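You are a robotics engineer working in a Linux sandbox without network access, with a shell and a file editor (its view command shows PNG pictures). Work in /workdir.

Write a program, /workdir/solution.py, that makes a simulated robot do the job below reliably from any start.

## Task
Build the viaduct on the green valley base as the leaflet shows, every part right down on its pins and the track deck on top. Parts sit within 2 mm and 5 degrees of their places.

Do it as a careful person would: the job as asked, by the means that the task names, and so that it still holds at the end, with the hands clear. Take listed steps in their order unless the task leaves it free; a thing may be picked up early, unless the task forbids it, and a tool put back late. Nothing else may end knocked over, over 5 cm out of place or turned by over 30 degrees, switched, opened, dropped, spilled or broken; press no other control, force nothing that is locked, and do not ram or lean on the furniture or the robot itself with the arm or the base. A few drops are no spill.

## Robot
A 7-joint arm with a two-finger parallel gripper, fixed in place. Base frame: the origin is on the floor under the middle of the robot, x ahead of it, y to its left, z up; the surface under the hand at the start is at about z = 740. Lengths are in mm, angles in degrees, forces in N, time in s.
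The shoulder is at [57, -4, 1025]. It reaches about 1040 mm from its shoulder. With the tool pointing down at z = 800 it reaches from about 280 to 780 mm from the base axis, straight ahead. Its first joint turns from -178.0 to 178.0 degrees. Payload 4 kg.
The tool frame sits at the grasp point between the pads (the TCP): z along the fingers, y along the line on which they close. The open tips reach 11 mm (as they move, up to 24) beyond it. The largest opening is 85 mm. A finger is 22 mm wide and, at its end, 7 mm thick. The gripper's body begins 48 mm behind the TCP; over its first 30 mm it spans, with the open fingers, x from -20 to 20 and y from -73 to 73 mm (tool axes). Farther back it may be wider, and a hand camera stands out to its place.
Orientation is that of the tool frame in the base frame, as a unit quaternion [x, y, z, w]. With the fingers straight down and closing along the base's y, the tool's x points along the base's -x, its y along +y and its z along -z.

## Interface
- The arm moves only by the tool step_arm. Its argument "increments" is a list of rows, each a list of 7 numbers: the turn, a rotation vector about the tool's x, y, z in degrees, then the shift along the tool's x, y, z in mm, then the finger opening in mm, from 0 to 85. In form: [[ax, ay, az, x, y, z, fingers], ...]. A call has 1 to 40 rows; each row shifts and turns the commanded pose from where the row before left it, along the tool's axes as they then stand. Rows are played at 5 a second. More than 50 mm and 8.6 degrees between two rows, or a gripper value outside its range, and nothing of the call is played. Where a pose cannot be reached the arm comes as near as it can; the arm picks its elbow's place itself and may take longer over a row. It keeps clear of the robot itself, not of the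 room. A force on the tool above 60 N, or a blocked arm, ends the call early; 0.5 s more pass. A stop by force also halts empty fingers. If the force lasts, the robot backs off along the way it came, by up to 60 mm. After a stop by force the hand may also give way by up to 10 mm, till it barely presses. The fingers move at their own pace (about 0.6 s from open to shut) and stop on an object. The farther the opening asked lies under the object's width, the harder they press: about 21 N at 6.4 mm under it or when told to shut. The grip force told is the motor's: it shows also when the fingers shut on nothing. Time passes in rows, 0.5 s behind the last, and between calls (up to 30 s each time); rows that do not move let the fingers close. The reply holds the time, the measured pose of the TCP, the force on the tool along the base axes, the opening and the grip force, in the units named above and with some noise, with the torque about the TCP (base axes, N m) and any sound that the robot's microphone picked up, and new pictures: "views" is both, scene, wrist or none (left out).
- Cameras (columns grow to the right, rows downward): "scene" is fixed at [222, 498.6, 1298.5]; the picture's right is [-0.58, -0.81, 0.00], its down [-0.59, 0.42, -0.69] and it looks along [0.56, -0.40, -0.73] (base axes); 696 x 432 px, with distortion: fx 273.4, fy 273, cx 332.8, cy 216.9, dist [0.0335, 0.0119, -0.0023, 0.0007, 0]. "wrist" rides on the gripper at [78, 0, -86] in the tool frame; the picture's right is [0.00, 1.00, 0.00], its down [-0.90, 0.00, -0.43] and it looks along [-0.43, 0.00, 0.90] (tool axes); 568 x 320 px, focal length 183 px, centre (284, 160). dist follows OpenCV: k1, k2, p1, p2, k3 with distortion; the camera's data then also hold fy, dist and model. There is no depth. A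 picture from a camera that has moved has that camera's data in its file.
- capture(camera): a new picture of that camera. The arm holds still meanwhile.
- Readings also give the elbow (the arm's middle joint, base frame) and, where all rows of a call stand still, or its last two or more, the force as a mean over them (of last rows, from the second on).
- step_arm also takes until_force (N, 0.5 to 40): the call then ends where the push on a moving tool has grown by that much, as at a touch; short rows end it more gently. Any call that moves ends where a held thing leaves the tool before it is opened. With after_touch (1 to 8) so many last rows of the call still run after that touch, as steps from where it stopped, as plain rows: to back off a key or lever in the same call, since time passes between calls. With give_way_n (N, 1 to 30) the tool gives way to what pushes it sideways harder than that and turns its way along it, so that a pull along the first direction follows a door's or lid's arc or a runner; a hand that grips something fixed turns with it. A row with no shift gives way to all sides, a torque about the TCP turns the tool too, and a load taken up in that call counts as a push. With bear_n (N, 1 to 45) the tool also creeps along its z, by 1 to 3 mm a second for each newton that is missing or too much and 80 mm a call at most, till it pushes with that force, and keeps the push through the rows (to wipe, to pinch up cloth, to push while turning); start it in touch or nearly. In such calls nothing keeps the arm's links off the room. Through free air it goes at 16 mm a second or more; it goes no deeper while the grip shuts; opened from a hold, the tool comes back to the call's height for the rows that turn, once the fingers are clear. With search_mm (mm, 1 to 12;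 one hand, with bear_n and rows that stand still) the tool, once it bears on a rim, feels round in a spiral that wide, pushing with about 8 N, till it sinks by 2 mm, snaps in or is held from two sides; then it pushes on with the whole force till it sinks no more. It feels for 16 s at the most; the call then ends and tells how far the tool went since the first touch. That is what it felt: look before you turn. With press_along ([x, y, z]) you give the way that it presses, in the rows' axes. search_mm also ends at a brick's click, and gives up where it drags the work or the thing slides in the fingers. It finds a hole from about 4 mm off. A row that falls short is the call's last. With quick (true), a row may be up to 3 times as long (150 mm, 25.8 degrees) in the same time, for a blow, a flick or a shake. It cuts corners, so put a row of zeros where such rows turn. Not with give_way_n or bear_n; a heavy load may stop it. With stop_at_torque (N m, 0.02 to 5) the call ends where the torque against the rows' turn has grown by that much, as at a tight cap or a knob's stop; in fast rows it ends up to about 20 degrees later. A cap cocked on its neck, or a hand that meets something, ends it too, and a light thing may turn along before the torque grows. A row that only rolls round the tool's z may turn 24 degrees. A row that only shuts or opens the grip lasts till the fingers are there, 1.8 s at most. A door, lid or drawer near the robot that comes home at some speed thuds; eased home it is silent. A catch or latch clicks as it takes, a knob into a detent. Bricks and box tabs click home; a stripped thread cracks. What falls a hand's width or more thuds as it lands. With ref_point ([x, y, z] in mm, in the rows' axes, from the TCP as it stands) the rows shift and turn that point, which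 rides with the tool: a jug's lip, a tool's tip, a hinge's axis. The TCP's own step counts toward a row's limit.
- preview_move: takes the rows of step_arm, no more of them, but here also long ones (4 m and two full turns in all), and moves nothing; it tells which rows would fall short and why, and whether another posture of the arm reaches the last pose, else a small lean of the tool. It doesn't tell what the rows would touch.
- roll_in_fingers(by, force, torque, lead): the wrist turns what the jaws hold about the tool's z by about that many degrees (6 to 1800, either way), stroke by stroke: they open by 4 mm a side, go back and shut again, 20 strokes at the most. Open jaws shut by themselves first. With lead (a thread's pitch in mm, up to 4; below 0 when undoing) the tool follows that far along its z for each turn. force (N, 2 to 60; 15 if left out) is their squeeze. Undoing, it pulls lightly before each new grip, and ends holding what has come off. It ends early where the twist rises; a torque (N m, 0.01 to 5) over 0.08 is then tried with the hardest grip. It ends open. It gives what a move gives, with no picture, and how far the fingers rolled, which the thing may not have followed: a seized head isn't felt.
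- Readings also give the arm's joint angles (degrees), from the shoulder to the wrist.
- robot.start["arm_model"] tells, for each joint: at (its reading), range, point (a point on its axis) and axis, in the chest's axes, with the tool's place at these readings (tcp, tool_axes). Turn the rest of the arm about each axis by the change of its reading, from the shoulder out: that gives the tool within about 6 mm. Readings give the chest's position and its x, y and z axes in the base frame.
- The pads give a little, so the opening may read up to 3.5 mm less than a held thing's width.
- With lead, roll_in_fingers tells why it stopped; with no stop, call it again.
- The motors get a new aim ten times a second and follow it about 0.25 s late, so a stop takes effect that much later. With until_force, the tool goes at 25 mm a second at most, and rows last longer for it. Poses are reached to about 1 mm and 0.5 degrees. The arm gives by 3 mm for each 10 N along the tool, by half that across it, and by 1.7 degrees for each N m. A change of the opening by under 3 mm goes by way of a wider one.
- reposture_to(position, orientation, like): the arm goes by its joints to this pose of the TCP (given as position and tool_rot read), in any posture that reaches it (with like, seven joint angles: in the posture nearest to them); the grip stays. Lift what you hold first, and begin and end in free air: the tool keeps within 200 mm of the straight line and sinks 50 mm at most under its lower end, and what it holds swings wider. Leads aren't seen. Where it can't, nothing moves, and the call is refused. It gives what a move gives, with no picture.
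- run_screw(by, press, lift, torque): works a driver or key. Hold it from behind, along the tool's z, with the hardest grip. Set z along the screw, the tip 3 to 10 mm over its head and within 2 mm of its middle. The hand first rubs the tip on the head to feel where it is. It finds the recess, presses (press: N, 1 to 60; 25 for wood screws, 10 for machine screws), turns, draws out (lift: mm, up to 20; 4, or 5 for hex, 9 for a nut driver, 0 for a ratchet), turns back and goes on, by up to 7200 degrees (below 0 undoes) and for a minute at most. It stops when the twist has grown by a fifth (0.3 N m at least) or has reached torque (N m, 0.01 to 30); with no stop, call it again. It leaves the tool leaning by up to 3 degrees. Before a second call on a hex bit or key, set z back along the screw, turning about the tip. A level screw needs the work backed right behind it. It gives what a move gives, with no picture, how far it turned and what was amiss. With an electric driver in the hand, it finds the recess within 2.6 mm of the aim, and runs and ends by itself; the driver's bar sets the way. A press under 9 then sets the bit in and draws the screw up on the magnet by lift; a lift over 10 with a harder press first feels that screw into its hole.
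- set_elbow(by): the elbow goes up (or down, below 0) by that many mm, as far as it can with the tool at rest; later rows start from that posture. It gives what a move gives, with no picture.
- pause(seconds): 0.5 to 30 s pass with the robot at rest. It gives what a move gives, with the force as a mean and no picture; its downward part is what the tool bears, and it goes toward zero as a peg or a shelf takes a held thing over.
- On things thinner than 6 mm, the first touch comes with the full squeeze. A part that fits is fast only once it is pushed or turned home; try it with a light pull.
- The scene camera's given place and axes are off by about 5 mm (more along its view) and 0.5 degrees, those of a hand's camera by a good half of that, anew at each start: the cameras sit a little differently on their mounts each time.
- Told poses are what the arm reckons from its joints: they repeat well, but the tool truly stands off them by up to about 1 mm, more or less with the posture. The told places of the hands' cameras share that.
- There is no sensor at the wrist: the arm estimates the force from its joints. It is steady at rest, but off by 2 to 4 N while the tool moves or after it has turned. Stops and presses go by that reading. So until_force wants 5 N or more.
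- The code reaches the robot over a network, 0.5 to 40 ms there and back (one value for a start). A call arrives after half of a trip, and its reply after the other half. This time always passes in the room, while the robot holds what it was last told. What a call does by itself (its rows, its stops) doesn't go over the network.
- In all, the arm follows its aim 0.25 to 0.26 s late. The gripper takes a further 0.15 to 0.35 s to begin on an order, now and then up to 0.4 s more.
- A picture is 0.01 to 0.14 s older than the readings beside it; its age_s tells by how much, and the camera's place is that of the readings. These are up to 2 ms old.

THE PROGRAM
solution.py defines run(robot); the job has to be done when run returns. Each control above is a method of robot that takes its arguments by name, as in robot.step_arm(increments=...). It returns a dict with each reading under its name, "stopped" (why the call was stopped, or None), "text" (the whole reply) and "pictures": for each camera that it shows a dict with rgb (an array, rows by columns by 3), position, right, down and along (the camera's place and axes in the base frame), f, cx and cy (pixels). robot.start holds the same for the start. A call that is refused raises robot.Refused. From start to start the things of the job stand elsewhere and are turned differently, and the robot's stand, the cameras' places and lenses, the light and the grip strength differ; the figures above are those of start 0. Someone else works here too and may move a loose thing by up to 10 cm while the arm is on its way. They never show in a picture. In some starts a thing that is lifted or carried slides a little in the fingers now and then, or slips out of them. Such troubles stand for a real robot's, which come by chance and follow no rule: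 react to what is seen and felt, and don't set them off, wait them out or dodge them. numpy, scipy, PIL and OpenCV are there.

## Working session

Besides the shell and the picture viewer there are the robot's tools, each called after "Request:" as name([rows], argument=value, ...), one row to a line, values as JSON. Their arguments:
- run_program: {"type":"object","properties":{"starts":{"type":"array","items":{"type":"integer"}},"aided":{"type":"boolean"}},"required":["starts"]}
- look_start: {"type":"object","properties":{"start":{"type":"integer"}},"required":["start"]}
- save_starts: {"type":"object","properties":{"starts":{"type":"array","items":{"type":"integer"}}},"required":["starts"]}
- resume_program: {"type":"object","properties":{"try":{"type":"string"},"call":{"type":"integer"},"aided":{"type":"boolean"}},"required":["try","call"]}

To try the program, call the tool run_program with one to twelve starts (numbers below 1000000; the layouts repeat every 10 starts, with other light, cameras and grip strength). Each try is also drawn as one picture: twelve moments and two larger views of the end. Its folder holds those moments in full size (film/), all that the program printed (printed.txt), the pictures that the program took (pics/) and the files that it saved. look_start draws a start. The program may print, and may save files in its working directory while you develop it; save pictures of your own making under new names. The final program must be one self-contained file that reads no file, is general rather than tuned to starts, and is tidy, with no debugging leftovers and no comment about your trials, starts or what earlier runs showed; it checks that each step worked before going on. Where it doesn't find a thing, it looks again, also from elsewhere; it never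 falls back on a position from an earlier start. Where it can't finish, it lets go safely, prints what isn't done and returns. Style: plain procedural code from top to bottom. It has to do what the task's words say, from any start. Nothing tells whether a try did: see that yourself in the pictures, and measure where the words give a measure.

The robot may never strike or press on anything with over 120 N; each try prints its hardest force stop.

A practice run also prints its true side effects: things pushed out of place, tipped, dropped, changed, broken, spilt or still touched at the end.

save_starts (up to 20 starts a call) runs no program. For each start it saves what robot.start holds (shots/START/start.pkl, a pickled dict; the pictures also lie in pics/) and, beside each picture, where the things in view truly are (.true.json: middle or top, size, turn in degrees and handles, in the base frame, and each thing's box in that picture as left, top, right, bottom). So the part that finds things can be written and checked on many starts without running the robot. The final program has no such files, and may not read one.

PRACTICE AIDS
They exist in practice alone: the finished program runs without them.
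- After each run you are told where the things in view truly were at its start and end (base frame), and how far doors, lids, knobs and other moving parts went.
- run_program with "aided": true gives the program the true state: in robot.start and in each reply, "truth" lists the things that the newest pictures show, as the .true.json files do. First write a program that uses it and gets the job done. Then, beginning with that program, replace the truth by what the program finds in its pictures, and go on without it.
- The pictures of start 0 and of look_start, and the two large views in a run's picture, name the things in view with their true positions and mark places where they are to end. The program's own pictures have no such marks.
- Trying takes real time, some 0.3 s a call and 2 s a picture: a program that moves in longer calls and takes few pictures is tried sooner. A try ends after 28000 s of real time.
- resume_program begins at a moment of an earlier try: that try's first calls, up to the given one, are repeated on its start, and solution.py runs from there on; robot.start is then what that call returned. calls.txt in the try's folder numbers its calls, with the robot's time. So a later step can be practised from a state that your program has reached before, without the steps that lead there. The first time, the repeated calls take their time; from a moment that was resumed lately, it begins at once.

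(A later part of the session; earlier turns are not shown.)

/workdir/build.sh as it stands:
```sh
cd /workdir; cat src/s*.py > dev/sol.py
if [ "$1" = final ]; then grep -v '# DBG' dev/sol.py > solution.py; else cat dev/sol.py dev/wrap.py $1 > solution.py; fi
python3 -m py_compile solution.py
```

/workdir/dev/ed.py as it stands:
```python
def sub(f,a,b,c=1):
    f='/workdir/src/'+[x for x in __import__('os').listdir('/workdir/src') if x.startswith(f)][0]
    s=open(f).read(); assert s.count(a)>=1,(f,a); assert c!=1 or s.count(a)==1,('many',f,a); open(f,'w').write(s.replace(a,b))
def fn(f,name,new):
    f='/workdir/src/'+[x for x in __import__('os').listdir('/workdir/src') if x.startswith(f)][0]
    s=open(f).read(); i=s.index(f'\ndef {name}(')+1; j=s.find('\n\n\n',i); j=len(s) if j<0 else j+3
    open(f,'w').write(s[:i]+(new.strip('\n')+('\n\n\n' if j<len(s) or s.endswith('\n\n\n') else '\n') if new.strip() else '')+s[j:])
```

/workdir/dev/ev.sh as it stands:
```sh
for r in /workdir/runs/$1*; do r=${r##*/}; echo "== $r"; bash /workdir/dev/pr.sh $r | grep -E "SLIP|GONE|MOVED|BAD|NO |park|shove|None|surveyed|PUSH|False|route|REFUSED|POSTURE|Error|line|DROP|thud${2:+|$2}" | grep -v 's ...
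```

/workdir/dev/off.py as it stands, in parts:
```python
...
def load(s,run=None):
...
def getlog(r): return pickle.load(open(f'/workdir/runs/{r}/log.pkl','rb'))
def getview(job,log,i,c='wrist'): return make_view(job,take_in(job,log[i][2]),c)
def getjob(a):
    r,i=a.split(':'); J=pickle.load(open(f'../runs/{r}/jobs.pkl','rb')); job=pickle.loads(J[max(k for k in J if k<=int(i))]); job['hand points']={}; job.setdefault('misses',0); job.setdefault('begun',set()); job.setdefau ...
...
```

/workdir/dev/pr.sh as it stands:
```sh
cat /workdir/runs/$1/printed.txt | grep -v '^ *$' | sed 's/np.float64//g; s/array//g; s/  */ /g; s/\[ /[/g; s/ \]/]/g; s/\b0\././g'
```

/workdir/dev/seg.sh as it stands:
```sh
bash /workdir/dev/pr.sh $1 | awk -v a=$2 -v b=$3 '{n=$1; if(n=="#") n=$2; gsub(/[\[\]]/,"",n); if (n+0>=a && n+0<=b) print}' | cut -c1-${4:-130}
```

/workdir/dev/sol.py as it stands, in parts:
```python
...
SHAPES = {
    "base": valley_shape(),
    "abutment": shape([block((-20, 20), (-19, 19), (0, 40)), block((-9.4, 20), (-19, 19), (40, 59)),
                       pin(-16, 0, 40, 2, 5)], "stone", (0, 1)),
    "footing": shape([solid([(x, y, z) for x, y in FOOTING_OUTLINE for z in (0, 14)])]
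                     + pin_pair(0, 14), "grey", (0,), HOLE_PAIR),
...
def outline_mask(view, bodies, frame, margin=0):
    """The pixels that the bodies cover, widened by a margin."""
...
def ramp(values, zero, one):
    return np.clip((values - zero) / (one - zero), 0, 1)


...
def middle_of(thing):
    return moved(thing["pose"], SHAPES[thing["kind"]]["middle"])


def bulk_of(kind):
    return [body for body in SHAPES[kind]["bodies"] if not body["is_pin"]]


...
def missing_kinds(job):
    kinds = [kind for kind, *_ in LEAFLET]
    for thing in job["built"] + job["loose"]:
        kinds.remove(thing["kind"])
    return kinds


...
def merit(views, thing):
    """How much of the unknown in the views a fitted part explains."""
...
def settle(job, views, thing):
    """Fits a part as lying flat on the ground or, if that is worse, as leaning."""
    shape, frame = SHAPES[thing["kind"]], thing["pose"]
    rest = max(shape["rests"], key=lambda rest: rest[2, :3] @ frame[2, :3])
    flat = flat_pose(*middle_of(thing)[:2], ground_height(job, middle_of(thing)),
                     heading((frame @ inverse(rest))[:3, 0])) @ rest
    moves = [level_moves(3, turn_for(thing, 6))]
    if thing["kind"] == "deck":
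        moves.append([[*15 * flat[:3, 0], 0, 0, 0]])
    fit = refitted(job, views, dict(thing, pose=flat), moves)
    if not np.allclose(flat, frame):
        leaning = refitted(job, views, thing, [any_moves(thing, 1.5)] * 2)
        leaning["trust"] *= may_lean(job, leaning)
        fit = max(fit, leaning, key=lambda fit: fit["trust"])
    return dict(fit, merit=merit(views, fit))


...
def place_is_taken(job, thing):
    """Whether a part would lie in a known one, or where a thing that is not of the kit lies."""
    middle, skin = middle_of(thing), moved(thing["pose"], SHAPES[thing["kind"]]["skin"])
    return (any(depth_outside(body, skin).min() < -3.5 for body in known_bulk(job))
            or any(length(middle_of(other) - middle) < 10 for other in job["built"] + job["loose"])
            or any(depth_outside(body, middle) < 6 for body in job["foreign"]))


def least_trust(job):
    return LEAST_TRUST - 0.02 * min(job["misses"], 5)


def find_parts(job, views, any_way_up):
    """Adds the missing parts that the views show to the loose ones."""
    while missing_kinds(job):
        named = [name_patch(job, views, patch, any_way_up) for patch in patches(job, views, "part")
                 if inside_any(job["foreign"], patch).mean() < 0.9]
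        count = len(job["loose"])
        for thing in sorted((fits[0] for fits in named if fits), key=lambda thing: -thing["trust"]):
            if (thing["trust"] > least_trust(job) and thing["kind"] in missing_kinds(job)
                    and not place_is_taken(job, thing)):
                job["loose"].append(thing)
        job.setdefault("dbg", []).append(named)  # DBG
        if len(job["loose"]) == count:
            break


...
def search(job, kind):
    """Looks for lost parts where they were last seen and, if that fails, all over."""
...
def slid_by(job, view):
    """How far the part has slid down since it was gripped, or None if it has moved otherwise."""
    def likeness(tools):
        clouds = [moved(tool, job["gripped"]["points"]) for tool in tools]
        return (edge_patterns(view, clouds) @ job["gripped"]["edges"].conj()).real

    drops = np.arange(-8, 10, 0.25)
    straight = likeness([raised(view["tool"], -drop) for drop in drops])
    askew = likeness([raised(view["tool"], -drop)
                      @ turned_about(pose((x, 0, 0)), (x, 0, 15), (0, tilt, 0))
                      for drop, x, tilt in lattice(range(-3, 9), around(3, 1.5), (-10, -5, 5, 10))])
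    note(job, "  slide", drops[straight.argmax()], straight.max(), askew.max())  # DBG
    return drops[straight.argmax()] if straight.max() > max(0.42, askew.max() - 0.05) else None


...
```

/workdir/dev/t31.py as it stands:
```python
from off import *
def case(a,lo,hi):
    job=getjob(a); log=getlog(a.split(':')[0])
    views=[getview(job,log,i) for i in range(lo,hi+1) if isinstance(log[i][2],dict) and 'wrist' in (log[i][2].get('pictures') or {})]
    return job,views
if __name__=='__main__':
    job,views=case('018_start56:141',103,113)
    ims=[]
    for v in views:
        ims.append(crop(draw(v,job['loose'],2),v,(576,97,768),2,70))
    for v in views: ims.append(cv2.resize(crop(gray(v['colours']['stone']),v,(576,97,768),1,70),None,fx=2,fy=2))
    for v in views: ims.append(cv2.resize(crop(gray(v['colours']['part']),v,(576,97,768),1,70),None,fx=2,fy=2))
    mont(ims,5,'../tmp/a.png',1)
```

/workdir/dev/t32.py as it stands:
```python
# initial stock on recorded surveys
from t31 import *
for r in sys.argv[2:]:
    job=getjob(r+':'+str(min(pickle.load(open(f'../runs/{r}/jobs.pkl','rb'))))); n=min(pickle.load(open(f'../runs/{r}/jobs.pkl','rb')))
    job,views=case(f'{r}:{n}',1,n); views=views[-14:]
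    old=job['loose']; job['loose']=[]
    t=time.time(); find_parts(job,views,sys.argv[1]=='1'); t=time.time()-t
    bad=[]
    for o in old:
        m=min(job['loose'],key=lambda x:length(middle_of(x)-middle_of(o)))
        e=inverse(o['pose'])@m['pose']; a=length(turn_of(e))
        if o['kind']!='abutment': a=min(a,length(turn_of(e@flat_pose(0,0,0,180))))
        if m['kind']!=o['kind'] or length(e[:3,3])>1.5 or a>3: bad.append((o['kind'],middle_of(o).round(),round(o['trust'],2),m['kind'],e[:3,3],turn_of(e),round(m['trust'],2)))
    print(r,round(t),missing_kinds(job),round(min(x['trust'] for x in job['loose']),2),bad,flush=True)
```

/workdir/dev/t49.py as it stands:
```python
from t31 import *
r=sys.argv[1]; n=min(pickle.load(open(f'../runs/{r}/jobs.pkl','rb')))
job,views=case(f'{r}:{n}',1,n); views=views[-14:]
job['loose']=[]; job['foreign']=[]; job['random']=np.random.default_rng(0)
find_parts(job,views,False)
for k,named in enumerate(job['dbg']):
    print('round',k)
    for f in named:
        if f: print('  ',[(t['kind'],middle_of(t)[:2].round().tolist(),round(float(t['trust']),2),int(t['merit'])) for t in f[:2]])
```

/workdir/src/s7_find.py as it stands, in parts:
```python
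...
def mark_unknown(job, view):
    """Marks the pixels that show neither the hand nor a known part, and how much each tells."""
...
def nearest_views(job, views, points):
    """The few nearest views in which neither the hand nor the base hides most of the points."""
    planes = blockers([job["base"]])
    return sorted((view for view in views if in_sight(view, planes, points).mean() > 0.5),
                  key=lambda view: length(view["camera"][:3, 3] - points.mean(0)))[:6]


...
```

```bash
cd /workdir; bash dev/seg.sh 033_start109 262 372 | cut -c1-170; echo; bash dev/seg.sh 033_start109 490 510 | cut -c1-170;  echo; bash dev/seg.sh 033_start109 595 612 | cut -c1-170; echo; bash dev/seg.sh 033_start100 389 423 | cut -c1-170
```

```text
[262] seated? cap [-.04 .67 . . . -.06] True .91 .91
[262] STEP ('cap', 90) fit ('cap', ([650., -243.]), ([., ., 1.]), (2.9))
[265] look [-.07 .06 -.09] .8
[269] grip 38.1 38.0
[276] slide 7.25 .86 .89
[276] hand [-.24 .37 .01] .57
[277] lowered [. .] -3.56 [-.4 -.15 -3.56 .02 -.07 -.25] [.2, -1.9, 3.0]
[279] slide 7.25 .86 .89
[279] hand [-.25 .36 .02] .56
[280] PUSH 2.55
[282] slide 7.75 .86 .89
[282] hand [-.26 .32 -.01] .56
[282] lowered [-.7 .64] -3.95 [.26 .57 -3.95 -.09 .01 .27] [-.8, 1.5, -.1]
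[284] slide 7.25 .86 .89
[284] hand [-.25 .33 .03] .57
[285] lowered [.1 -1.1] -4.33 [-.6 -.47 -4.33 -.04 .11 .19] [-.4, -.7, 2.7]
[287] slide 7.25 .87 .89
[287] hand [-.22 .34 .05] .57
[288] lowered [.76 .99] -4.23 [.03 -.83 -4.23 -.03 .09 -.39] [-1.0, -1.4, 1.7]
[294] parked -1.95
[308] closer 5 [] [('cap', ([398.73, -105.77, 746.2]), ([., ., 1.]), (.81))]
[319] CHECK 4
[319] seated? abutment [-.25 -.1 . . . .19] True .77 .77
[319] seated? abutment [.49 .46 . . . .11] True .64 .64
[319] seated? footing [-.27 -.31 . . . -.11] True .77 .75
[319] seated? footing [-.33 .2 . . . .38] True .69 .61
[319] seated? footing [-.22 -.21 . . . .65] True .78 .78
[319] seated? pier [.33 .09 . . . -.23] True .75 .74
[319] seated? pier [.2 -.57 . . . .2] True .69 .69
[319] seated? pier [-4.17 3.43 . . . .28] False .23 .07
[331] route 0 [875, 860, 863]
[335] seated? pier [-4.14 4.19 -.03 4.8 .35 .55] False .23 .14
[335] seated? cap [.44 .2 . . . .12] True .73 .73
[335] seated? cap [.17 .57 . . . .19] True .72 .72
[346] searched 0 ['medium pier'] [('cap', ([398.73, -105.77, 746.2]), ([., ., 1.]), (.81))]
[356] searched 0 [] [('medium pier', ([705.41, -151.98, 767.16]), ([.97, .01, -.24]), (.74))]
[356] STEP ('medium pier', 90) park ('medium pier', ([705., -152.]), ([1. , . , -.2]), (2.0))
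[359] look [.15 .19 .] .85
[363] grip 32.0 32.0
[369] parked .32

[490] seated? girder [-.02 .48 . . . .02] True .78 .78
[490] STEP ('girder', -45) fit ('girder', ([392., -201.]), ([., ., 1.]), (.5))
[493] look [.16 -.37 -.33] .85
[497] grip 22.7 23.2
[502] slide 2.5 .61 .56
[506] parked 2.6

[595] look [.41 -.98 .08] .75
[599] grip 28.8 29.2
[605] slide 3.0 .84 .83
[610] parked 3.13

[389] seated? pier [.38 .12 . . . .17] True .86 .71
[389] STEP ('medium pier', 90) fit ('medium pier', ([688., -116.]), ([., ., 1.]), (.3))
[393] look [-.1 -.9 .26] .75
[397] grip 17.9 18.0
[403] slide 2.75 .62 .65
[403] hand [-.02 .21 .05] .66
[404] PUSH 2.55
[406] slide 3.0 .63 .69
[406] lowered [. .] inf [-.01 -.6 2.45 -.05 .1 .02] [-2.6, .1, 6.0]
[408] slide 2.75 .63 .65
[408] hand [.02 .15 -.02] .64
[409] PUSH 2.65
[411] slide 3.0 .63 .67
[411] hand [-.03 .01 -.16] .66
[411] lowered [-.7 .64] 2.3 [-.2 -.71 2.3 -.05 -.01 -.1] [-2.4, .2, 7.2]
[413] slide 3.0 .63 .65
[413] hand [-.14 -. -.12] .65
[414] lowered [.1 -1.1] 8.4 [.75 .2 8.4 .06 -.01 -.08] [.1, .1, .6]
[417] slide 3.0 .65 .63
[417] hand [-.03 -. -.03] .65
[418] lowered [.76 .99] 1.97 [-.11 -.35 1.97 -.4 .1 -.02] [-.5, -1.1, 2.1]
[423] seated? pier [.15 .07 . . . -.34] True .84 .61
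[423] STEP ('cap', -90) fit ('cap', ([591., -92.]), ([., ., 1.]), (.7))
```

```bash
cd /workdir; python3 - <<'E'
import glob,re
for f in sorted(glob.glob('runs/0*/printed.txt')):
    if f[5:8] not in('018','023','024','025','027','033'): continue
    cur=None;out=[]
    for l in open(f):
        if ' STEP ' in l:
            cur=[l.split(']')[0][1:],re.search(r"\('([a-z ]+)'",l).group(1)]; out.append(cur)
        elif cur is not None:
            w=l.split()
            if len(w)>2 and w[1]=='slide': cur.append(('s',float(w[2]),float(w[3]),float(w[4])))
            elif len(w)>2 and w[1]=='lowered': cur.append(('L',float(l.split(']')[2].split()[0])))
            elif len(w)>2 and w[1]=='parked': cur.append(('P',float(w[2])))
    for c in out:
        s=[x for x in c[2:] if x[0]=='s']
        if s and (abs(s[0][1])>1 or s[0][2]<max(.42,s[0][3]-.05)): print(f[5:-12],c[0],c[1],s[0][1:],' '.join(f'{x[0]}{x[1]}' for x in c[3:] if x[0]!='s'))
E
```

```text
018_start51 123 short pier (-8.0, 0.0, 0.0) P1.6
018_start54 206 tall pier (2.25, 0.71, 0.58) L0.36
018_start55 208 short pier (1.75, 0.68, 0.63) L-1.71
018_start57 121 footing (3.25, 0.86, 0.83) L0.25
018_start57 177 tall pier (1.5, 0.81, 0.61) L-0.2
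018_start59 103 footing (2.25, 0.76, 0.75) L0.38
023_start60 343 girder (-1.25, 0.58, 0.57) P1.8
023_start61 119 short pier (-8.0, 0.0, 0.0) P1.4
023_start65 310 tall pier (7.0, 0.62, 0.54) L-0.6
023_start66 253 cap (2.75, 0.78, 0.76) L-0.45
023_start66 291 girder (2.5, 0.64, 0.6) P4.8
023_start67 67 footing (3.0, 0.81, 0.77) L0.4
023_start67 123 short pier (3.0, 0.77, 0.68) L0.02
023_start67 253 cap (1.25, 0.75, 0.76) L-1.44
023_start67 290 girder (1.25, 0.55, 0.53) P3.5
023_start68 350 cap (5.0, 0.7, 0.71) L0.11
023_start69 211 medium pier (3.5, 0.71, 0.59) L0.6
023_start69 342 girder (3.0, 0.54, 0.55) P3.8
024_start71 156 short pier (-8.0, 0.0, 0.0) P1.1
024_start71 222 tall pier (4.0, 0.83, 0.65) L-0.29
024_start71 244 medium pier (2.75, 0.8, 0.65) L0.05
024_start76 87 footing (3.0, 0.74, 0.74) L0.5
024_start77 49 abutment (3.25, 0.11, 0.2) P14.1
024_start77 144 footing (1.5, 0.81, 0.79) L0.4
024_start77 345 tall pier (2.5, 0.77, 0.57) L0.2
024_start77 441 cap (5.5, 0.63, 0.62) L-0.5
024_start77 649 girder (3.25, 0.54, 0.53) P1.6
025_start82 148 short pier (4.0, 0.72, 0.62) L0.1
025_start82 263 cap (2.75, 0.74, 0.71) L-0.34
025_start85 293 footing (-1.5, 0.81, 0.78) L2.55 L1.8
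025_start85 489 cap (2.5, 0.81, 0.78) L-0.6
025_start87 253 cap (-0.25, 0.37, 0.37) P1.6
027_start90 32 abutment (3.75, 0.65, 0.61) L-0.45
027_start90 109 footing (2.5, 0.78, 0.78) L0.2
027_start91 117 short pier (-8.0, 0.0, 0.0) P0.1
027_start93 52 abutment (3.5, 0.6, 0.5) L-0.58
027_start93 69 abutment (3.0, 0.61, 0.51) L-0.19
027_start93 118 footing (1.75, 0.94, 0.91) L-1.57
027_start93 213 short pier (1.25, 0.63, 0.55) L-0.04
027_start97 101 footing (3.0, 0.86, 0.81) L-0.1
027_start97 178 cap (3.0, 0.72, 0.7) L-0.2
027_start98 55 abutment (-1.75, 0.16, 0.16) P10.6
027_start98 211 short pier (3.25, 0.73, 0.59) L0.55
027_start98 373 cap (2.0, 0.86, 0.84) L-0.21
027_start98 527 girder (-1.25, 0.48, 0.43) P-0.81
027_start99 183 footing (1.75, 0.88, 0.85) L-0.15
027_start99 201 short pier (0.5, 0.62, 0.68) P-0.2
027_start99 288 medium pier (5.5, 0.74, 0.54) L-0.0
033_start100 75 abutment (0.25, 0.67, 0.8) 
033_start100 191 abutment (2.5, 0.35, 0.63) P3.8
033_start100 389 medium pier (2.75, 0.62, 0.65) Linf L2.3 L8.4 L1.97
033_start100 440 cap (2.5, 0.65, 0.63) L-0.1
033_start101 123 short pier (-8.0, 0.0, 0.0) P-0.1
033_start103 337 girder (1.25, 0.66, 0.64) P0.28
033_start106 122 short pier (1.25, 0.8, 0.67) L0.05
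033_start106 141 tall pier (3.0, 0.72, 0.54) L-0.5
033_start109 262 cap (7.25, 0.86, 0.89) L-3.56 L-3.95 L-4.33 L-4.23 P-1.95
033_start109 490 girder (2.5, 0.61, 0.56) P2.6
033_start109 591 deck (3.0, 0.84, 0.83) P3.13
033_start92 147 tall pier (6.0, 0.74, 0.59) L-0.2
```

```bash
cd /workdir/dev; cat > t51.py <<'E'
import pickle,numpy as np
np.set_printoptions(precision=2,suppress=True,linewidth=190)
C=pickle.load(open('../tmp/cand0.pkl','rb'))+pickle.load(open('../tmp/cand1.pkl','rb'))
for c in C:
    F=c['F'].sum(0); c['fill']=F[1]/max(F[0],1); c['own']=F[3]/max(F[2],1); c['part']=F[4]/max(F[2],1)
    r=c['F'][:,4]/np.maximum(c['F'][:,2],1); c['pmed']=np.median(r); c['pmin']=np.sort(r)[min(1,len(r)-1)]
T=[c for c in C if c['true']]; N=[c for c in C if not c['true'] and c['trust']>.33]
print(len(T),len(N))
for k in ('trust','merit','amount','col','fill','own','part','pmed','pmin'):
    print(k,np.percentile([c[k] for c in T],[0,1,5,50,95,99,100]),np.percentile([c[k] for c in N],[0,1,5,50,95,99,100]))
f=lambda c:print(c['r'],c['round'],c['kind'],c['m'].round(),int(c['near']),*[f"{k}={c[k]:.2f}" for k in ('trust','col','fill','own','part','pmed')],int(c['merit']))
for c in sorted(N,key=lambda c:-c['trust'])[:16]: f(c)
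print()
for c in sorted(T,key=lambda c:c['trust'])[:10]: f(c)
E
python3 t51.py; cd ..; grep -h ' slide ' runs/0{18,23,27,33}*/printed.txt | awk '{d=$5-$4; if($4>.42){n++; if(d>0.05)a++; else if(d>0.015)b++; else if(d>0)c++}} END{print n,a,b,c}'
```

```text
627 80
trust [0.51 0.53 0.61 0.75 0.86 0.89 0.92] [0.33 0.33 0.33 0.37 0.45 0.49 0.49]
merit [ 1156.09  1549.96  2598.91  6682.99 37559.73 49476.12 56168.9 ] [-932.14 -803.77 -629.4   222.73 2271.5  5566.53 5636.23]
amount [  40.65   55.77   87.25  200.77 1203.7  1431.2  1539.48] [ 33.19  36.26  52.27  99.86 159.22 204.49 208.4 ]
col [0.85 0.9  0.94 0.99 1.   1.   1.  ] [0.53 0.54 0.58 0.77 0.97 0.99 1.  ]
fill [0.36 0.48 0.61 0.79 0.97 0.98 0.99] [-0.41 -0.41 -0.36  0.08  0.87  0.98  0.98]
own [0.   0.   0.   0.   0.14 0.22 0.31] [0.   0.   0.01 0.11 0.28 0.53 0.64]
part [0.   0.   0.   0.02 0.18 0.26 0.35] [0.   0.   0.02 0.12 0.28 0.53 0.64]
pmed [0.   0.   0.   0.01 0.17 0.3  0.41] [0.   0.   0.01 0.11 0.22 0.49 0.57]
pmin [0.   0.   0.   0.   0.14 0.3  0.35] [0.   0.   0.01 0.1  0.22 0.52 0.68]
027_start94 1 cap [580. 574. 746.] 259 trust=0.49 col=0.83 fill=0.04 own=0.12 part=0.14 pmed=0.14 404
023_start66 0 short pier [ 777. -272.  819.] 53 trust=0.49 col=0.98 fill=0.82 own=0.40 part=0.41 pmed=0.21 679
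027_start91 1 medium pier [ 699. -189.  765.] 20 trust=0.48 col=0.93 fill=0.53 own=0.10 part=0.10 pmed=0.11 518
025_start80 1 cap [627. 476. 746.] 259 trust=0.47 col=0.85 fill=-0.02 own=0.10 part=0.12 pmed=0.11 202
033_start100 0 cap [627. 476. 746.] 259 trust=0.45 col=0.84 fill=0.02 own=0.11 part=0.13 pmed=0.13 201
025_start83 1 cap [850. -36. 746.] 216 trust=0.45 col=0.87 fill=0.07 own=0.10 part=0.11 pmed=0.11 369
023_start67 0 short pier [624. 464. 759.] 178 trust=0.45 col=0.82 fill=0.42 own=0.10 part=0.10 pmed=0.05 1109
025_start83 0 cap [850. -36. 746.] 216 trust=0.45 col=0.87 fill=0.07 own=0.10 part=0.11 pmed=0.11 355
025_start80 0 tall pier [453. 126. 771.] 4 trust=0.44 col=0.99 fill=0.87 own=0.27 part=0.27 pmed=0.22 5547
033_start103 0 tall pier [ 295. -635.  771.] 6 trust=0.44 col=0.97 fill=0.90 own=0.08 part=0.08 pmed=0.07 5118
027_start90 1 cap [627. 477. 746.] 260 trust=0.43 col=0.86 fill=-0.03 own=0.10 part=0.12 pmed=0.14 22
027_start90 1 cap [623. 414. 746.] 204 trust=0.43 col=0.84 fill=0.09 own=0.13 part=0.15 pmed=0.19 214
027_start99 0 short pier [574. 353. 759.] 201 trust=0.42 col=0.76 fill=0.35 own=0.12 part=0.12 pmed=0.10 955
023_start61 1 cap [577. 576. 746.] 170 trust=0.42 col=0.85 fill=0.02 own=0.11 part=0.13 pmed=0.14 93
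025_start80 1 cap [543. 341. 746.] 107 trust=0.42 col=0.77 fill=-0.13 own=0.07 part=0.09 pmed=0.09 -133
025_start80 0 cap [543. 341. 746.] 107 trust=0.42 col=0.77 fill=-0.13 own=0.06 part=0.08 pmed=0.08 -136

033_start104 0 deck [478. 103. 749.] 0 trust=0.51 col=0.96 fill=0.97 own=0.04 part=0.04 pmed=0.03 31155
033_start104 0 abutment [ 390. -194.  770.] 0 trust=0.51 col=0.98 fill=0.94 own=0.04 part=0.05 pmed=0.06 12194
023_start60 0 deck [535. -57. 748.] 0 trust=0.52 col=0.95 fill=0.96 own=0.05 part=0.05 pmed=0.05 42939
023_start62 0 abutment [475. 231. 770.] 1 trust=0.52 col=0.95 fill=0.74 own=0.02 part=0.03 pmed=0.00 4759
033_start105 0 deck [558. 114. 749.] 1 trust=0.52 col=0.95 fill=0.97 own=0.09 part=0.09 pmed=0.10 34835
033_start104 0 abutment [626. 318. 770.] 0 trust=0.53 col=0.91 fill=0.70 own=0.04 part=0.08 pmed=0.07 11232
025_start81 0 deck [492.  43. 749.] 0 trust=0.53 col=0.96 fill=0.96 own=0.10 part=0.10 pmed=0.08 44186
025_start81 1 medium pier [ 540. -110.  765.] 0 trust=0.54 col=0.91 fill=0.78 own=0.15 part=0.15 pmed=0.14 5917
023_start65 0 abutment [629. 358. 769.] 1 trust=0.54 col=0.89 fill=0.62 own=0.00 part=0.00 pmed=0.00 7291
023_start65 0 deck [557. 113. 748.] 0 trust=0.54 col=0.95 fill=0.94 own=0.01 part=0.01 pmed=0.00 33471
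648 3 13 15
```

```bash
cd /workdir/dev; cat t34.py; echo ----; cat t37.py; echo ----; cat wrap.py | head -60
```

```text
# python3 t34.py out run:call:lo:hi[:kind] ...
from t31 import *
ims=[]
for a in sys.argv[2:]:
    r,c,lo,hi,*k=a.split(':')
    job,views=case(f'{r}:{c}',int(lo),int(hi))
    if k: job['loose']=job['loose'][:-int(k[0])]
    old=list(job['loose']); t=time.time(); print(a,missing_kinds(job),len(views)); review(job,views)
    new=all_but(job['loose'],*old); print('  ',round(time.time()-t),'s missing',missing_kinds(job))
    for x in new: print('  +',x['kind'],middle_of(x),x['pose'][2,:3],round(x['trust'],2))
    rest=[f[0] for n in job.get('dbg',[]) for f in n if f and not any(f[0] is x for x in new)]
    for x in rest:
        if x['trust']>.35: print('  -',x['kind'],middle_of(x),x['pose'][2,:3],round(x['trust'],2))
    show=new or sorted(rest,key=lambda x:-x['trust'])[:1]
    if show:
        c=middle_of(show[-1]); vs=(nearest_views(job,views,c[None])*5)[:5]
        ims+=[crop(draw(v,show,2,all_but(known_things(job),*show)),v,c,2,55) for v in vs]
mont(ims,5,f'../tmp/{sys.argv[1]}.png',1)
----
# all recorded searches followed by a STEP: new finder against the recorded result
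from t31 import *
import re
sol.note=lambda *a:None
for r in sys.argv[1:]:
    txt=open(f'../runs/{r}/printed.txt').read(); log=getlog(r); J=pickle.load(open(f'../runs/{r}/jobs.pkl','rb'))
    for m in re.finditer(r'\[(\d+)\] searched (\d) \[\]',txt):
        n,k=int(m[1]),int(m[2])
        if n not in J: continue
        job=getjob(f'{r}:{n}'); idx=[i for i in range(n+1) if isinstance(log[i][2],dict) and log[i][2].get('pictures')][-k:]
        views=[getview(job,log,i) for i in idx]; o=job['loose'].pop(); old=list(job['loose'])
        t=time.time(); review(job,views); new=all_but(job['loose'],*old); gone=all_but(old,*job['loose'])
        x=min(new,key=lambda x:length(middle_of(x)-middle_of(o))) if new else None
        sym=(lambda v:v if o['kind']=='abutment' else np.r_[np.abs(v[:2]),v[2]])
        same=x and x['kind']==o['kind'] and length(middle_of(x)-middle_of(o))<2 and length(sym(x['pose'][2,:3])-sym(o['pose'][2,:3]))<.03 and x['pose'][:3,2]@o['pose'][:3,2]>.98
        f=lambda x:x and (x['kind'][:5],middle_of(x).round(),x['pose'][2,:3],x['pose'][:2,2].round(1),round(x['trust'],2))
        if same and not gone: print('.',end='',flush=True)
        else: print(f'\n{r}:{n}',f(o),'->',same or f(x),[(g['kind'][:5],middle_of(g)[:2].round()) for g in gone],missing_kinds(job),flush=True)
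----


# ======== development wrapper
import pickle as _pk, time as _time, traceback as _tb
_run = run
_LOG = []
_JOBS = {}
def _keep(job): _JOBS[len(_LOG) - 1] = _pk.dumps({k: v for k, v in job.items() if k not in ('robot', 'reply', 'hand points', 'dbg', 'dbg2')})
def _restore(robot, text):
    import base64, zlib
    job = _pk.loads(zlib.decompress(base64.b64decode(text))); job.update({'robot': robot, 'hand points': {}}); take_in(job, robot.start); return job
_KNOWN = {'stopped','text','t','position','tool_rot','contact_force','torque','gripper_width','grip_force','joint angles','elbow','chest position','chest axes','truth','pictures','mean force','stops so far','hardest press of base, trunk or arm so far',"joints allow a turn about the tool's z of"}
class _Rec:
    def __init__(s, r): s.r = r; s.start = r.start; s.Refused = r.Refused; _LOG.append(('start', {}, r.start))
    def __getattr__(s, n):
        def f(**k):
            try: o = getattr(s.r, n)(**k)
            except s.r.Refused as e:
                _LOG.append((n, k, str(e))); print('#', len(_LOG) - 1, 'REFUSED', n, str(e)[:300]); raise
            _LOG.append((n, k, o))
            x = {a: b for a, b in o.items() if a not in _KNOWN and 'as much as was asked' not in (o.get('stopped') or '')}
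            if x or (o.get('stopped') and 'as much as was asked' not in o['stopped']): print('#', len(_LOG) - 1, n, o.get('t'), o.get('stopped'), x)
            if n == 'reposture_to' and np.abs(np.array(o['joint angles']) - k['like']).max() > 15: print('#', len(_LOG) - 1, 'POSTURE', np.round(k['like']), o['joint angles'])
            return o
        return f
def run(robot):
    np.set_printoptions(precision=2, suppress=True, linewidth=200)
    t0 = _time.time(); c0 = _time.process_time()
    try: _run(_Rec(robot))
    except Exception: print(_tb.format_exc())
    _pk.dump(_LOG, open('log.pkl', 'wb')); _pk.dump(_JOBS, open('jobs.pkl', 'wb'))
    print('real', round(_time.time() - t0), 'cpu', round(_time.process_time() - c0), 'pics', sum(1 for l in _LOG if isinstance(l[2], dict) and l[2].get('pictures')))
    print(' ' * 3000)
```

```bash
cd /workdir/dev; export OMP_NUM_THREADS=1; cat > t52.py <<'E'
from t31 import *
import re
out=[]
for r in sorted(x.split('/')[-1] for p in ('023','024','025','027','033') for x in glob.glob(f'../runs/{p}_*')):
    txt=open(f'../runs/{r}/printed.txt').read()
    ms=list(re.finditer(r'\[(\d+)\] (searched|closer) (\d) \[\]',txt))
    if not ms: continue
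    log=getlog(r); J=pickle.load(open(f'../runs/{r}/jobs.pkl','rb'))
    for m in ms:
        n=int(m[1]); later=[k for k in J if k>=n]
        if not later: continue
        job=getjob(f'{r}:{min(later)}'); idx=[i for i in range(n+1) if isinstance(log[i][2],dict) and log[i][2].get('pictures')][-5:]
        views=[getview(job,log,i) for i in idx]; t=job['loose'].pop()
        vs=nearest_views(job,views,middle_of(t)[None]); col=SHAPES[t['kind']]['colour']; a=b=0
        for v in vs:
            mark_unknown(job,v); i0=outline_mask(v,bulk_of(t['kind']),t['pose'])
            a+=v['telling'][i0].sum(); b+=(2*v['colours'][col][i0]-1)@v['telling'][i0]
        out.append((round(float(b/max(a,1)),2),r,n,m[2],len(vs),t['kind'],middle_of(t).round().tolist(),round(float(t['trust']),2)))
out.sort(); print(len(out),np.percentile([o[0] for o in out if o[1]!='033_start100'],[0,5,10,25,50]))
for o in out[:30]: print(*o)
print([o[0] for o in out if o[1]=='033_start100' and o[5]=='cap'])
E
time python3 t52.py
```

```text
237 [0.   0.39 0.67 0.77 0.85]
0.0 033_start109 308 closer 0 medium pier [705.0, -152.0, 767.0] 0.74
0.08 025_start82 263 searched 4 cap [774.0, 85.0, 755.0] 0.67
0.35 024_start71 487 searched 4 cap [399.0, 263.0, 759.0] 0.58
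0.36 024_start71 667 searched 4 cap [399.0, 263.0, 759.0] 0.54
0.37 024_start71 681 searched 4 cap [399.0, 263.0, 759.0] 0.56
0.38 024_start71 388 searched 4 cap [398.0, 265.0, 759.0] 0.55
0.38 024_start71 402 searched 4 cap [398.0, 265.0, 759.0] 0.56
0.38 024_start71 567 searched 4 cap [399.0, 265.0, 759.0] 0.56
0.38 024_start71 597 searched 4 cap [399.0, 265.0, 759.0] 0.55
0.38 024_start71 613 searched 4 cap [399.0, 265.0, 759.0] 0.56
0.38 024_start71 627 searched 4 cap [399.0, 265.0, 759.0] 0.54
0.39 024_start71 372 searched 4 cap [398.0, 265.0, 759.0] 0.57
0.4 025_start82 778 closer 4 cap [774.0, 85.0, 752.0] 0.68
0.41 024_start71 583 searched 4 cap [398.0, 265.0, 759.0] 0.58
0.43 033_start100 628 searched 5 cap [479.0, 153.0, 752.0] 0.63
0.44 033_start100 506 closer 5 cap [492.0, 164.0, 752.0] 0.62
0.45 033_start100 538 searched 5 cap [492.0, 164.0, 752.0] 0.64
0.46 033_start100 558 searched 5 cap [501.0, 165.0, 752.0] 0.61
0.47 033_start100 609 searched 4 cap [479.0, 153.0, 752.0] 0.63
0.49 033_start100 589 searched 4 cap [491.0, 154.0, 752.0] 0.64
0.53 025_start82 736 closer 4 cap [774.0, 85.0, 752.0] 0.78
0.54 024_start72 437 searched 5 cap [359.0, 213.0, 752.0] 0.68
0.55 033_start100 658 searched 5 cap [516.0, 107.0, 752.0] 0.62
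0.57 027_start98 304 searched 3 medium pier [648.0, 166.0, 749.0] 0.68
0.64 024_start77 327 searched 4 short pier [560.0, 204.0, 759.0] 0.79
0.64 025_start82 317 searched 3 cap [774.0, 85.0, 752.0] 0.74
0.65 033_start107 251 searched 4 cap [732.0, -236.0, 746.0] 0.84
0.67 024_start75 173 searched 5 footing [782.0, 68.0, 766.0] 0.63
0.67 025_start83 579 searched 4 girder [470.0, -101.0, 785.0] 0.76
0.67 033_start100 687 searched 5 cap [533.0, 93.0, 752.0] 0.64
[0.43, 0.44, 0.45, 0.46, 0.47, 0.49, 0.55, 0.67, 0.67, 0.68, 0.7, 0.7, 0.72, 0.72, 0.76, 0.78, 0.79]
real	1m56.677s
user	1m51.113s
sys	0m3.930s
```

```bash
cd /workdir/dev; export OMP_NUM_THREADS=1; python3 - <<'E'
from ed import *
fn('s7','merit','''def weighed(views, thing):
    """A fitted part with its merit, which tells how much of the unknown in the views it explains.

    It loses trust if its outline, over all views, is not mostly filled with its colour.
    """
    covered, area = 0.0, 1.0
    for view in views:
        inside = outline_mask(view, bulk_of(thing["kind"]), thing["pose"])
        likeness = view["colours"][SHAPES[thing["kind"]]["colour"]]
        covered += (2 * likeness[inside] - 1) @ view["telling"][inside]
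        area += view["telling"][inside].sum()
    return dict(thing, merit=covered + 30 * thing["amount"] * (thing["trust"] - 0.4),
                trust=thing["trust"] * ramp(covered / area, -0.5, 0.3))
''')
sub('s7','return dict(fit, merit=merit(views, fit))','return weighed(views, fit)')
sub('s7','''    """Adds the missing parts that the views show to the loose ones."""
    while''','''    """Adds the missing parts that the views show to the loose ones, the doubtful ones last."""
    least = least_trust(job) if any_way_up else 0.5
    while''')
sub('s7','''            if (thing["trust"] > least_trust(job) and thing["kind"] in missing_kinds(job)
                    and not place_is_taken(job, thing)):''','''            if (thing["trust"] > (least if len(job["loose"]) == count else 0.6)
                    and thing["kind"] in missing_kinds(job) and not place_is_taken(job, thing)):''')
sub('s9','askew.max() - 0.05','askew.max() - 0.015')
E
cd ..; bash build.sh; awk 'length>100 && !/# DBG/' dev/sol.py; cd dev; (python3 t49.py 033_start100 | sed -n '/round 1/,$p' > ../tmp/o0 & timeout 500 python3 t32.py 0 033_start104 027_start94 023_start66 027_start91 025_start80 025_start83 023_start67 023_start62 > ../tmp/o1; wait); cat ../tmp/o0 ../tmp/o1
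```

```text
round 1
   [('cap', [543.0, 451.0], 0.05, -623)]
   [('cap', [626.0, 476.0], 0.3, 251)]
   [('cap', [625.0, 437.0], 0.34, 288)]
   [('cap', [542.0, 342.0], 0.19, -184)]
   [('cap', [436.0, 65.0], 0.88, 3528)]
   [('cap', [234.0, -291.0], 0.34, 579)]
033_start104 57 [] 0.51 []
027_start94 26 [] 0.72 []
023_start66 31 [] 0.59 []
027_start91 26 [] 0.64 []
025_start80 26 [] 0.66 []
025_start83 30 [] 0.65 []
023_start67 28 [] 0.71 []
023_start62 28 [] 0.64 []
```

Request:
run_program(starts=[110,111,112,113,114,115,116,117,118,119,120,121])

```text
start 110: the simulator could not run this start; take another

start 111: the simulator could not run this start; take another

start 112: the simulator could not run this start; take another

start 113: the program ran to its end; ended at 1027 s after 458 calls; force stops 0; side effects: none; picture: runs/034_start113/film.png
truly, at the start (base frame, mm): stone abutment middle [506.0, -377.0, 771.0], turned -166.0 degrees; stone abutment middle [569.0, -174.0, 771.0], turned 79.0 degrees; pier footing middle [603.0, -385.0, 751.0], turned -34.0 degrees; short stone pier middle [243.0, -437.0, 763.0], turned -117.0 degrees; pier cap middle [702.0, -194.0, 748.0], turned -16.0 degrees; pier footing middle [732.0, -293.0, 751.0], turned 39.0 degrees; tall stone pier middle [362.0, -274.0, 775.0], turned -118.0 degrees; pier cap middle [345.0, -667.0, 748.0], turned -140.0 degrees; pier footing middle [654.0, -295.0, 751.0], turned 55.0 degrees; medium stone pier middle [294.0, -635.0, 769.0], turned -117.0 degrees; pier cap middle [222.0, -491.0, 748.0], turned 137.0 degrees; girder span middle [462.0, -178.0, 748.0], turned 65.0 degrees; girder span middle [584.0, -261.0, 748.0], turned 32.0 degrees;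 girder span middle [420.0, -463.0, 748.0], turned -9.0 degrees; girder span middle [288.0, -293.0, 748.0], turned 112.0 degrees; track deck middle [406.0, -355.0, 748.0], turned -134.0 degrees
truly, at the end (base frame, mm): stone abutment middle [440.0, -649.0, 831.0], turned -135.0 degrees; stone abutment middle [709.0, -380.0, 831.0], turned 45.0 degrees; pier footing middle [511.0, -578.0, 775.0], turned 45.0 degrees; short stone pier middle [638.0, -451.0, 813.0], turned 45.0 degrees; pier cap middle [638.0, -450.0, 836.0], turned -135.0 degrees; pier footing middle [575.0, -515.0, 763.0], turned 45.0 degrees; tall stone pier middle [575.0, -515.0, 801.0], turned -135.0 degrees; pier cap middle [511.0, -578.0, 836.0], turned -136.0 degrees; pier footing middle [638.0, -451.0, 787.0], turned 45.0 degrees; medium stone pier middle [511.0, -578.0, 807.0], turned -135.0 degrees; pier cap middle [575.0, -514.0, 836.0], turned -135.0 degrees; girder span middle [543.0, -546.0, 848.0], turned -135.0 degrees; girder span middle [607.0, -482.0, 848.0], turned 45.0 degrees; girder span middle [670.0, -418.0, 848.0], turned -135.0 degrees; girder span middle [479.0, -610.0, 848.0], turned 45.0 degrees; track deck middle [574.0, -514.0, 857.0], turned -135.0 degrees

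start 114: the simulator could not run this start; take another

start 115: the simulator could not run this start; take another

start 116: the program ran to its end; ended at 2047 s after 849 calls; force stops 0; side effects: none; picture: runs/034_start116/film.png
truly, at the start (base frame, mm): stone abutment middle [795.0, -266.0, 771.0], turned 22.0 degrees; stone abutment middle [361.0, 102.0, 771.0], turned 108.0 degrees; pier footing middle [513.0, 265.0, 751.0], turned 58.0 degrees; short stone pier middle [318.0, -243.0, 763.0], turned -23.0 degrees; pier cap middle [704.0, -307.0, 748.0], turned -179.0 degrees; pier footing middle [433.0, 48.0, 751.0], turned -129.0 degrees; tall stone pier middle [371.0, -128.0, 775.0], turned -11.0 degrees; pier cap middle [582.0, 201.0, 748.0], turned 166.0 degrees; pier footing middle [594.0, 62.0, 751.0], turned 152.0 degrees; medium stone pier middle [644.0, -170.0, 769.0], turned -174.0 degrees; pier cap middle [449.0, -68.0, 748.0], turned 145.0 degrees; girder span middle [689.0, 196.0, 748.0], turned 47.0 degrees; girder span middle [602.0, -40.0, 748.0], turned 25.0 degrees; girder span middle [572.0, -227.0, 748.0], turned 121.0 degrees; girder span middle [424.0, -305.0, 748.0], turned 118.0 degrees; track deck middle [505.0, -63.0, 748.0], turned -90.0 degrees
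truly, at the end (base frame, mm): stone abutment middle [720.0, -247.0, 831.0], turned -90.0 degrees; stone abutment middle [720.0, 133.0, 831.0], turned 90.0 degrees; pier footing middle [720.0, -147.0, 775.0], turned 90.0 degrees; short stone pier middle [720.0, 33.0, 813.0], turned 90.0 degrees; pier cap middle [720.0, -147.0, 836.0], turned 90.0 degrees; pier footing middle [720.0, -57.0, 763.0], turned 90.0 degrees; tall stone pier middle [720.0, -57.0, 801.0], turned -90.0 degrees; pier cap middle [720.0, -57.0, 836.0], turned 89.0 degrees; pier footing middle [720.0, 33.0, 787.0], turned -90.0 degrees; medium stone pier middle [720.0, -147.0, 807.0], turned -90.0 degrees; pier cap middle [720.0, 33.0, 836.0], turned -90.0 degrees; girder span middle [720.0, -192.0, 848.0], turned 90.0 degrees; girder span middle [720.0, -12.0, 848.0], turned -90.0 degrees; girder span middle [720.0, 78.0, 848.0], turned -90.0 degrees; girder span middle [720.0, -102.0, 848.0], turned -90.0 degrees; track deck middle [719.0, -56.0, 857.0], turned 90.0 degrees

start 117: the simulator could not run this start; take another

start 118: the simulator could not run this start; take another

start 119: the program ran to its end; ended at 1055 s after 461 calls; force stops 0; side effects: none; picture: runs/034_start119/film.png
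truly, at the start (base frame, mm): stone abutment middle [447.0, -141.0, 771.0], turned 167.0 degrees; stone abutment middle [579.0, 53.0, 771.0], turned -170.0 degrees; pier footing middle [777.0, 176.0, 751.0], turned 46.0 degrees; short stone pier middle [568.0, -402.0, 763.0], turned -124.0 degrees; pier cap middle [602.0, -121.0, 748.0], turned 38.0 degrees; pier footing middle [645.0, -8.0, 751.0], turned -174.0 degrees; tall stone pier middle [579.0, -240.0, 775.0], turned -103.0 degrees; pier cap middle [361.0, -119.0, 748.0], turned -153.0 degrees; pier footing middle [671.0, 177.0, 751.0], turned 10.0 degrees; medium stone pier middle [618.0, -301.0, 769.0], turned 12.0 degrees; pier cap middle [651.0, -243.0, 748.0], turned -163.0 degrees; girder span middle [427.0, 160.0, 748.0], turned 151.0 degrees; girder span middle [378.0, 30.0, 748.0], turned -81.0 degrees; girder span middle [444.0, -308.0, 748.0], turned 168.0 degrees; girder span middle [392.0, -201.0, 748.0], turned 176.0 degrees; track deck middle [510.0, -70.0, 748.0], turned -90.0 degrees
truly, at the end (base frame, mm): stone abutment middle [720.0, -298.0, 831.0], turned -89.0 degrees; stone abutment middle [720.0, 83.0, 831.0], turned 89.0 degrees; pier footing middle [720.0, -107.0, 763.0], turned 90.0 degrees; short stone pier middle [720.0, -17.0, 813.0], turned 90.0 degrees; pier cap middle [720.0, -17.0, 836.0], turned 91.0 degrees; pier footing middle [720.0, -197.0, 775.0], turned -90.0 degrees; tall stone pier middle [720.0, -107.0, 801.0], turned -90.0 degrees; pier cap middle [720.0, -107.0, 836.0], turned 90.0 degrees; pier footing middle [720.0, -17.0, 787.0], turned -90.0 degrees; medium stone pier middle [720.0, -197.0, 807.0], turned -90.0 degrees; pier cap middle [720.0,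 -197.0, 836.0], turned 91.0 degrees; girder span middle [719.0, -152.0, 848.0], turned -90.0 degrees; girder span middle [719.0, -242.0, 848.0], turned 90.0 degrees; girder span middle [719.0, 28.0, 848.0], turned 90.0 degrees; girder span middle [719.0, -62.0, 848.0], turned -90.0 degrees; track deck middle [719.0, -108.0, 857.0], turned 90.0 degrees

start 120: the simulator could not run this start; take another

start 121: the program ran to its end; ended at 1083 s after 476 calls; force stops 0; side effects: none; picture: runs/034_start121/film.png
truly, at the start (base frame, mm): stone abutment middle [606.0, -172.0, 771.0], turned -38.0 degrees; stone abutment middle [616.0, 161.0, 771.0], turned -178.0 degrees; pier footing middle [399.0, 251.0, 751.0], turned -94.0 degrees; short stone pier middle [703.0, -209.0, 763.0], turned 86.0 degrees; pier cap middle [623.0, -101.0, 748.0], turned 10.0 degrees; pier footing middle [458.0, 358.0, 751.0], turned -129.0 degrees; tall stone pier middle [567.0, -234.0, 775.0], turned -102.0 degrees; pier cap middle [541.0, 410.0, 748.0], turned -175.0 degrees; pier footing middle [587.0, 35.0, 751.0], turned -118.0 degrees; medium stone pier middle [540.0, -110.0, 769.0], turned 94.0 degrees; pier cap middle [558.0, 103.0, 748.0], turned -62.0 degrees; girder span middle [364.0, 149.0, 748.0], turned 120.0 degrees; girder span middle [644.0, 276.0, 748.0], turned -128.0 degrees; girder span middle [402.0, -63.0, 748.0], turned 66.0 degrees; girder span middle [378.0, -197.0, 748.0], turned 60.0 degrees; track deck middle [492.0, 43.0, 748.0], turned -90.0 degrees
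truly, at the end (base frame, mm): stone abutment middle [720.0, 233.0, 831.0], turned 90.0 degrees; stone abutment middle [720.0, -147.0, 831.0], turned -90.0 degrees; pier footing middle [720.0, 42.0, 763.0], turned 89.0 degrees; short stone pier middle [720.0, 133.0, 813.0], turned 90.0 degrees; pier cap middle [720.0, 43.0, 836.0], turned 90.0 degrees; pier footing middle [720.0, -47.0, 775.0], turned 90.0 degrees; tall stone pier middle [720.0, 42.0, 801.0], turned -91.0 degrees; pier cap middle [720.0, -47.0, 836.0], turned 90.0 degrees; pier footing middle [720.0, 133.0, 787.0], turned -90.0 degrees; medium stone pier middle [720.0, -47.0, 807.0], turned -90.0 degrees; pier cap middle [720.0, 133.0, 836.0], turned 89.0 degrees; girder span middle [720.0, -2.0, 848.0], turned -90.0 degrees; girder span middle [720.0, -92.0, 848.0], turned 90.0 degrees; girder span middle [720.0, 88.0, 848.0], turned -90.0 degrees; girder span middle [720.0, 178.0, 848.0], turned -90.0 degrees; track deck middle [720.0, 43.0, 857.0], turned 90.0 degrees
```

```bash
cd /workdir; ls -d runs/034*; for d in runs/034*; do echo $d $(ls $d | tr '\n' ' ') $(tail -1 $d/calls.txt 2>/dev/null); done; free -g | head -2; df -h /workdir /tmp | tail -2; bash dev/ev.sh 034 2>&1 | grep -v ' route 0 \[' | cut -c1-170 | head -90; grep -h '^real' runs/034*/printed.txt runs/033*/printed.txt
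```

```text
runs/034_start110
runs/034_start111
runs/034_start112
runs/034_start113
runs/034_start114
runs/034_start115
runs/034_start116
runs/034_start117
runs/034_start118
runs/034_start119
runs/034_start120
runs/034_start121
runs/034_start110 pics printed.txt solution.py
runs/034_start111 pics printed.txt solution.py
runs/034_start112 pics printed.txt solution.py
runs/034_start113 calls.txt film film.png jobs.pkl log.pkl pics printed.txt solution.py 458 1026.7 s reposture_to
runs/034_start114 pics printed.txt solution.py
runs/034_start115 pics printed.txt solution.py
runs/034_start116 calls.txt film film.png jobs.pkl log.pkl pics printed.txt solution.py 849 2046.8 s reposture_to
runs/034_start117 pics printed.txt solution.py
runs/034_start118 pics printed.txt solution.py
runs/034_start119 calls.txt film film.png jobs.pkl log.pkl pics printed.txt solution.py 461 1054.6 s reposture_to
runs/034_start120 pics printed.txt solution.py
runs/034_start121 calls.txt film film.png jobs.pkl log.pkl pics printed.txt solution.py 476 1083.4 s reposture_to
               total        used        free      shared  buff/cache   available
Mem:               3           0           3           0           0           3
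/dev/vda        252G   17G   66G  20% /
/dev/vda        252G   17G   66G  20% /
== 034_start110
== 034_start111
== 034_start112
== 034_start113
[108] STEP footing 90 park footing [603. -386.] [. . 1.] 3.1
[121] parked .17
[354] parked -.02
== 034_start114
== 034_start115
== 034_start116
[42] SLIPPED [362.3 101. 853.]
[63] SLIPPED [801.8 -265.9 855.6]
[75] STEP abutment -190 park abutment [429. 129.] [. 1. .] 3.8
# 88 reposture_to 216.0 the held thing left the tool; the commanded pose is now the measured one {heard: thud}
# 88 POSTURE [79. 38. 16. 108. 35. 74. -145.] [32.4 16.8 3.6 122.2 7.3 37.1 -60.0]
[89] SLIPPED [378.9 147.9 882.6]
[100] MOVED deck [505.37 -63.88 748.7] .72 .31
[110] STEP abutment -190 park abutment [843. -267.] [. . 1.] 8.7
[126] parked .35
[151] SLIPPED [359.5 164.4 853.3]
[162] STEP abutment -190 park abutment [512. 135.] [-.5 -.9 -.] 6.8
[179] parked -1.05
[211] STEP abutment 190 park abutment [333. 129.] [. -1. .] .8
# 222 reposture_to 578.9 the held thing left the tool; the commanded pose is now the measured one {heard: thud
# 222 POSTURE [49. 29. 20. 108. -2. 58. -149.] [11.5 12.4 -3.0 135.5 -26.9 24.9 74.4]
[223] SLIPPED [341.3 136.4 870.5]
[245] STEP abutment 190 park abutment [342. 138.] [. -1. .] .7
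[259] parked .24
[284] STEP abutment 190 park abutment [360. 161.] [. -1. .] 3.6
[301] parked -.18
[495] STEP cap 90 park cap [703. -308.] [. . 1.] 6.5
[510] parked -.47
# 548 reposture_to 1328.2 the held thing left the tool; the commanded pose is now the measured one {heard: thu
[549] SLIPPED [719.7 -148.4 899.5]
[552] seated? cap [1.71 3.27 . . . -.06] False .51 .42
[569] seated? cap [-2.75 -3.18 -11.16 -.57 .52 -.19] False .42 .34
[613] parked -.01
[760] parked 1.6
== 034_start117
== 034_start118
== 034_start119
# 61 reposture_to 137.2 the held thing left the tool; the commanded pose is now the measured one {heard: thud}
# 61 POSTURE [-20. 67. . 21. 9. 88. -70.] [.0 39.1 30.1 83.5 -13.3 70.7 -141.8]
[62] SLIPPED [507.6 -166.3 900.1]
[142] STEP footing 90 park footing [645. -8.] [. . 1.] 2.8
[156] parked .47
== 034_start120
== 034_start121
[45] PUSH 2.95
[50] PUSH 2.85
[55] PUSH 2.96
[60] PUSH 2.86
[67] parked 2.76
[192] parked -.0
real 2788 cpu 267 pics 117
real 3793 cpu 452 pics 227
real 2793 cpu 240 pics 119
real 2803 cpu 244 pics 120
real 2467 cpu 713 pics 261
real 1063 cpu 106 pics 106
real 973 cpu 90 pics 93
real 1121 cpu 121 pics 116
real 1064 cpu 112 pics 108
real 1039 cpu 105 pics 108
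real 1080 cpu 111 pics 104
real 1123 cpu 135 pics 114
real 988 cpu 91 pics 93
real 1556 cpu 192 pics 184
real 1016 cpu 98 pics 104
```

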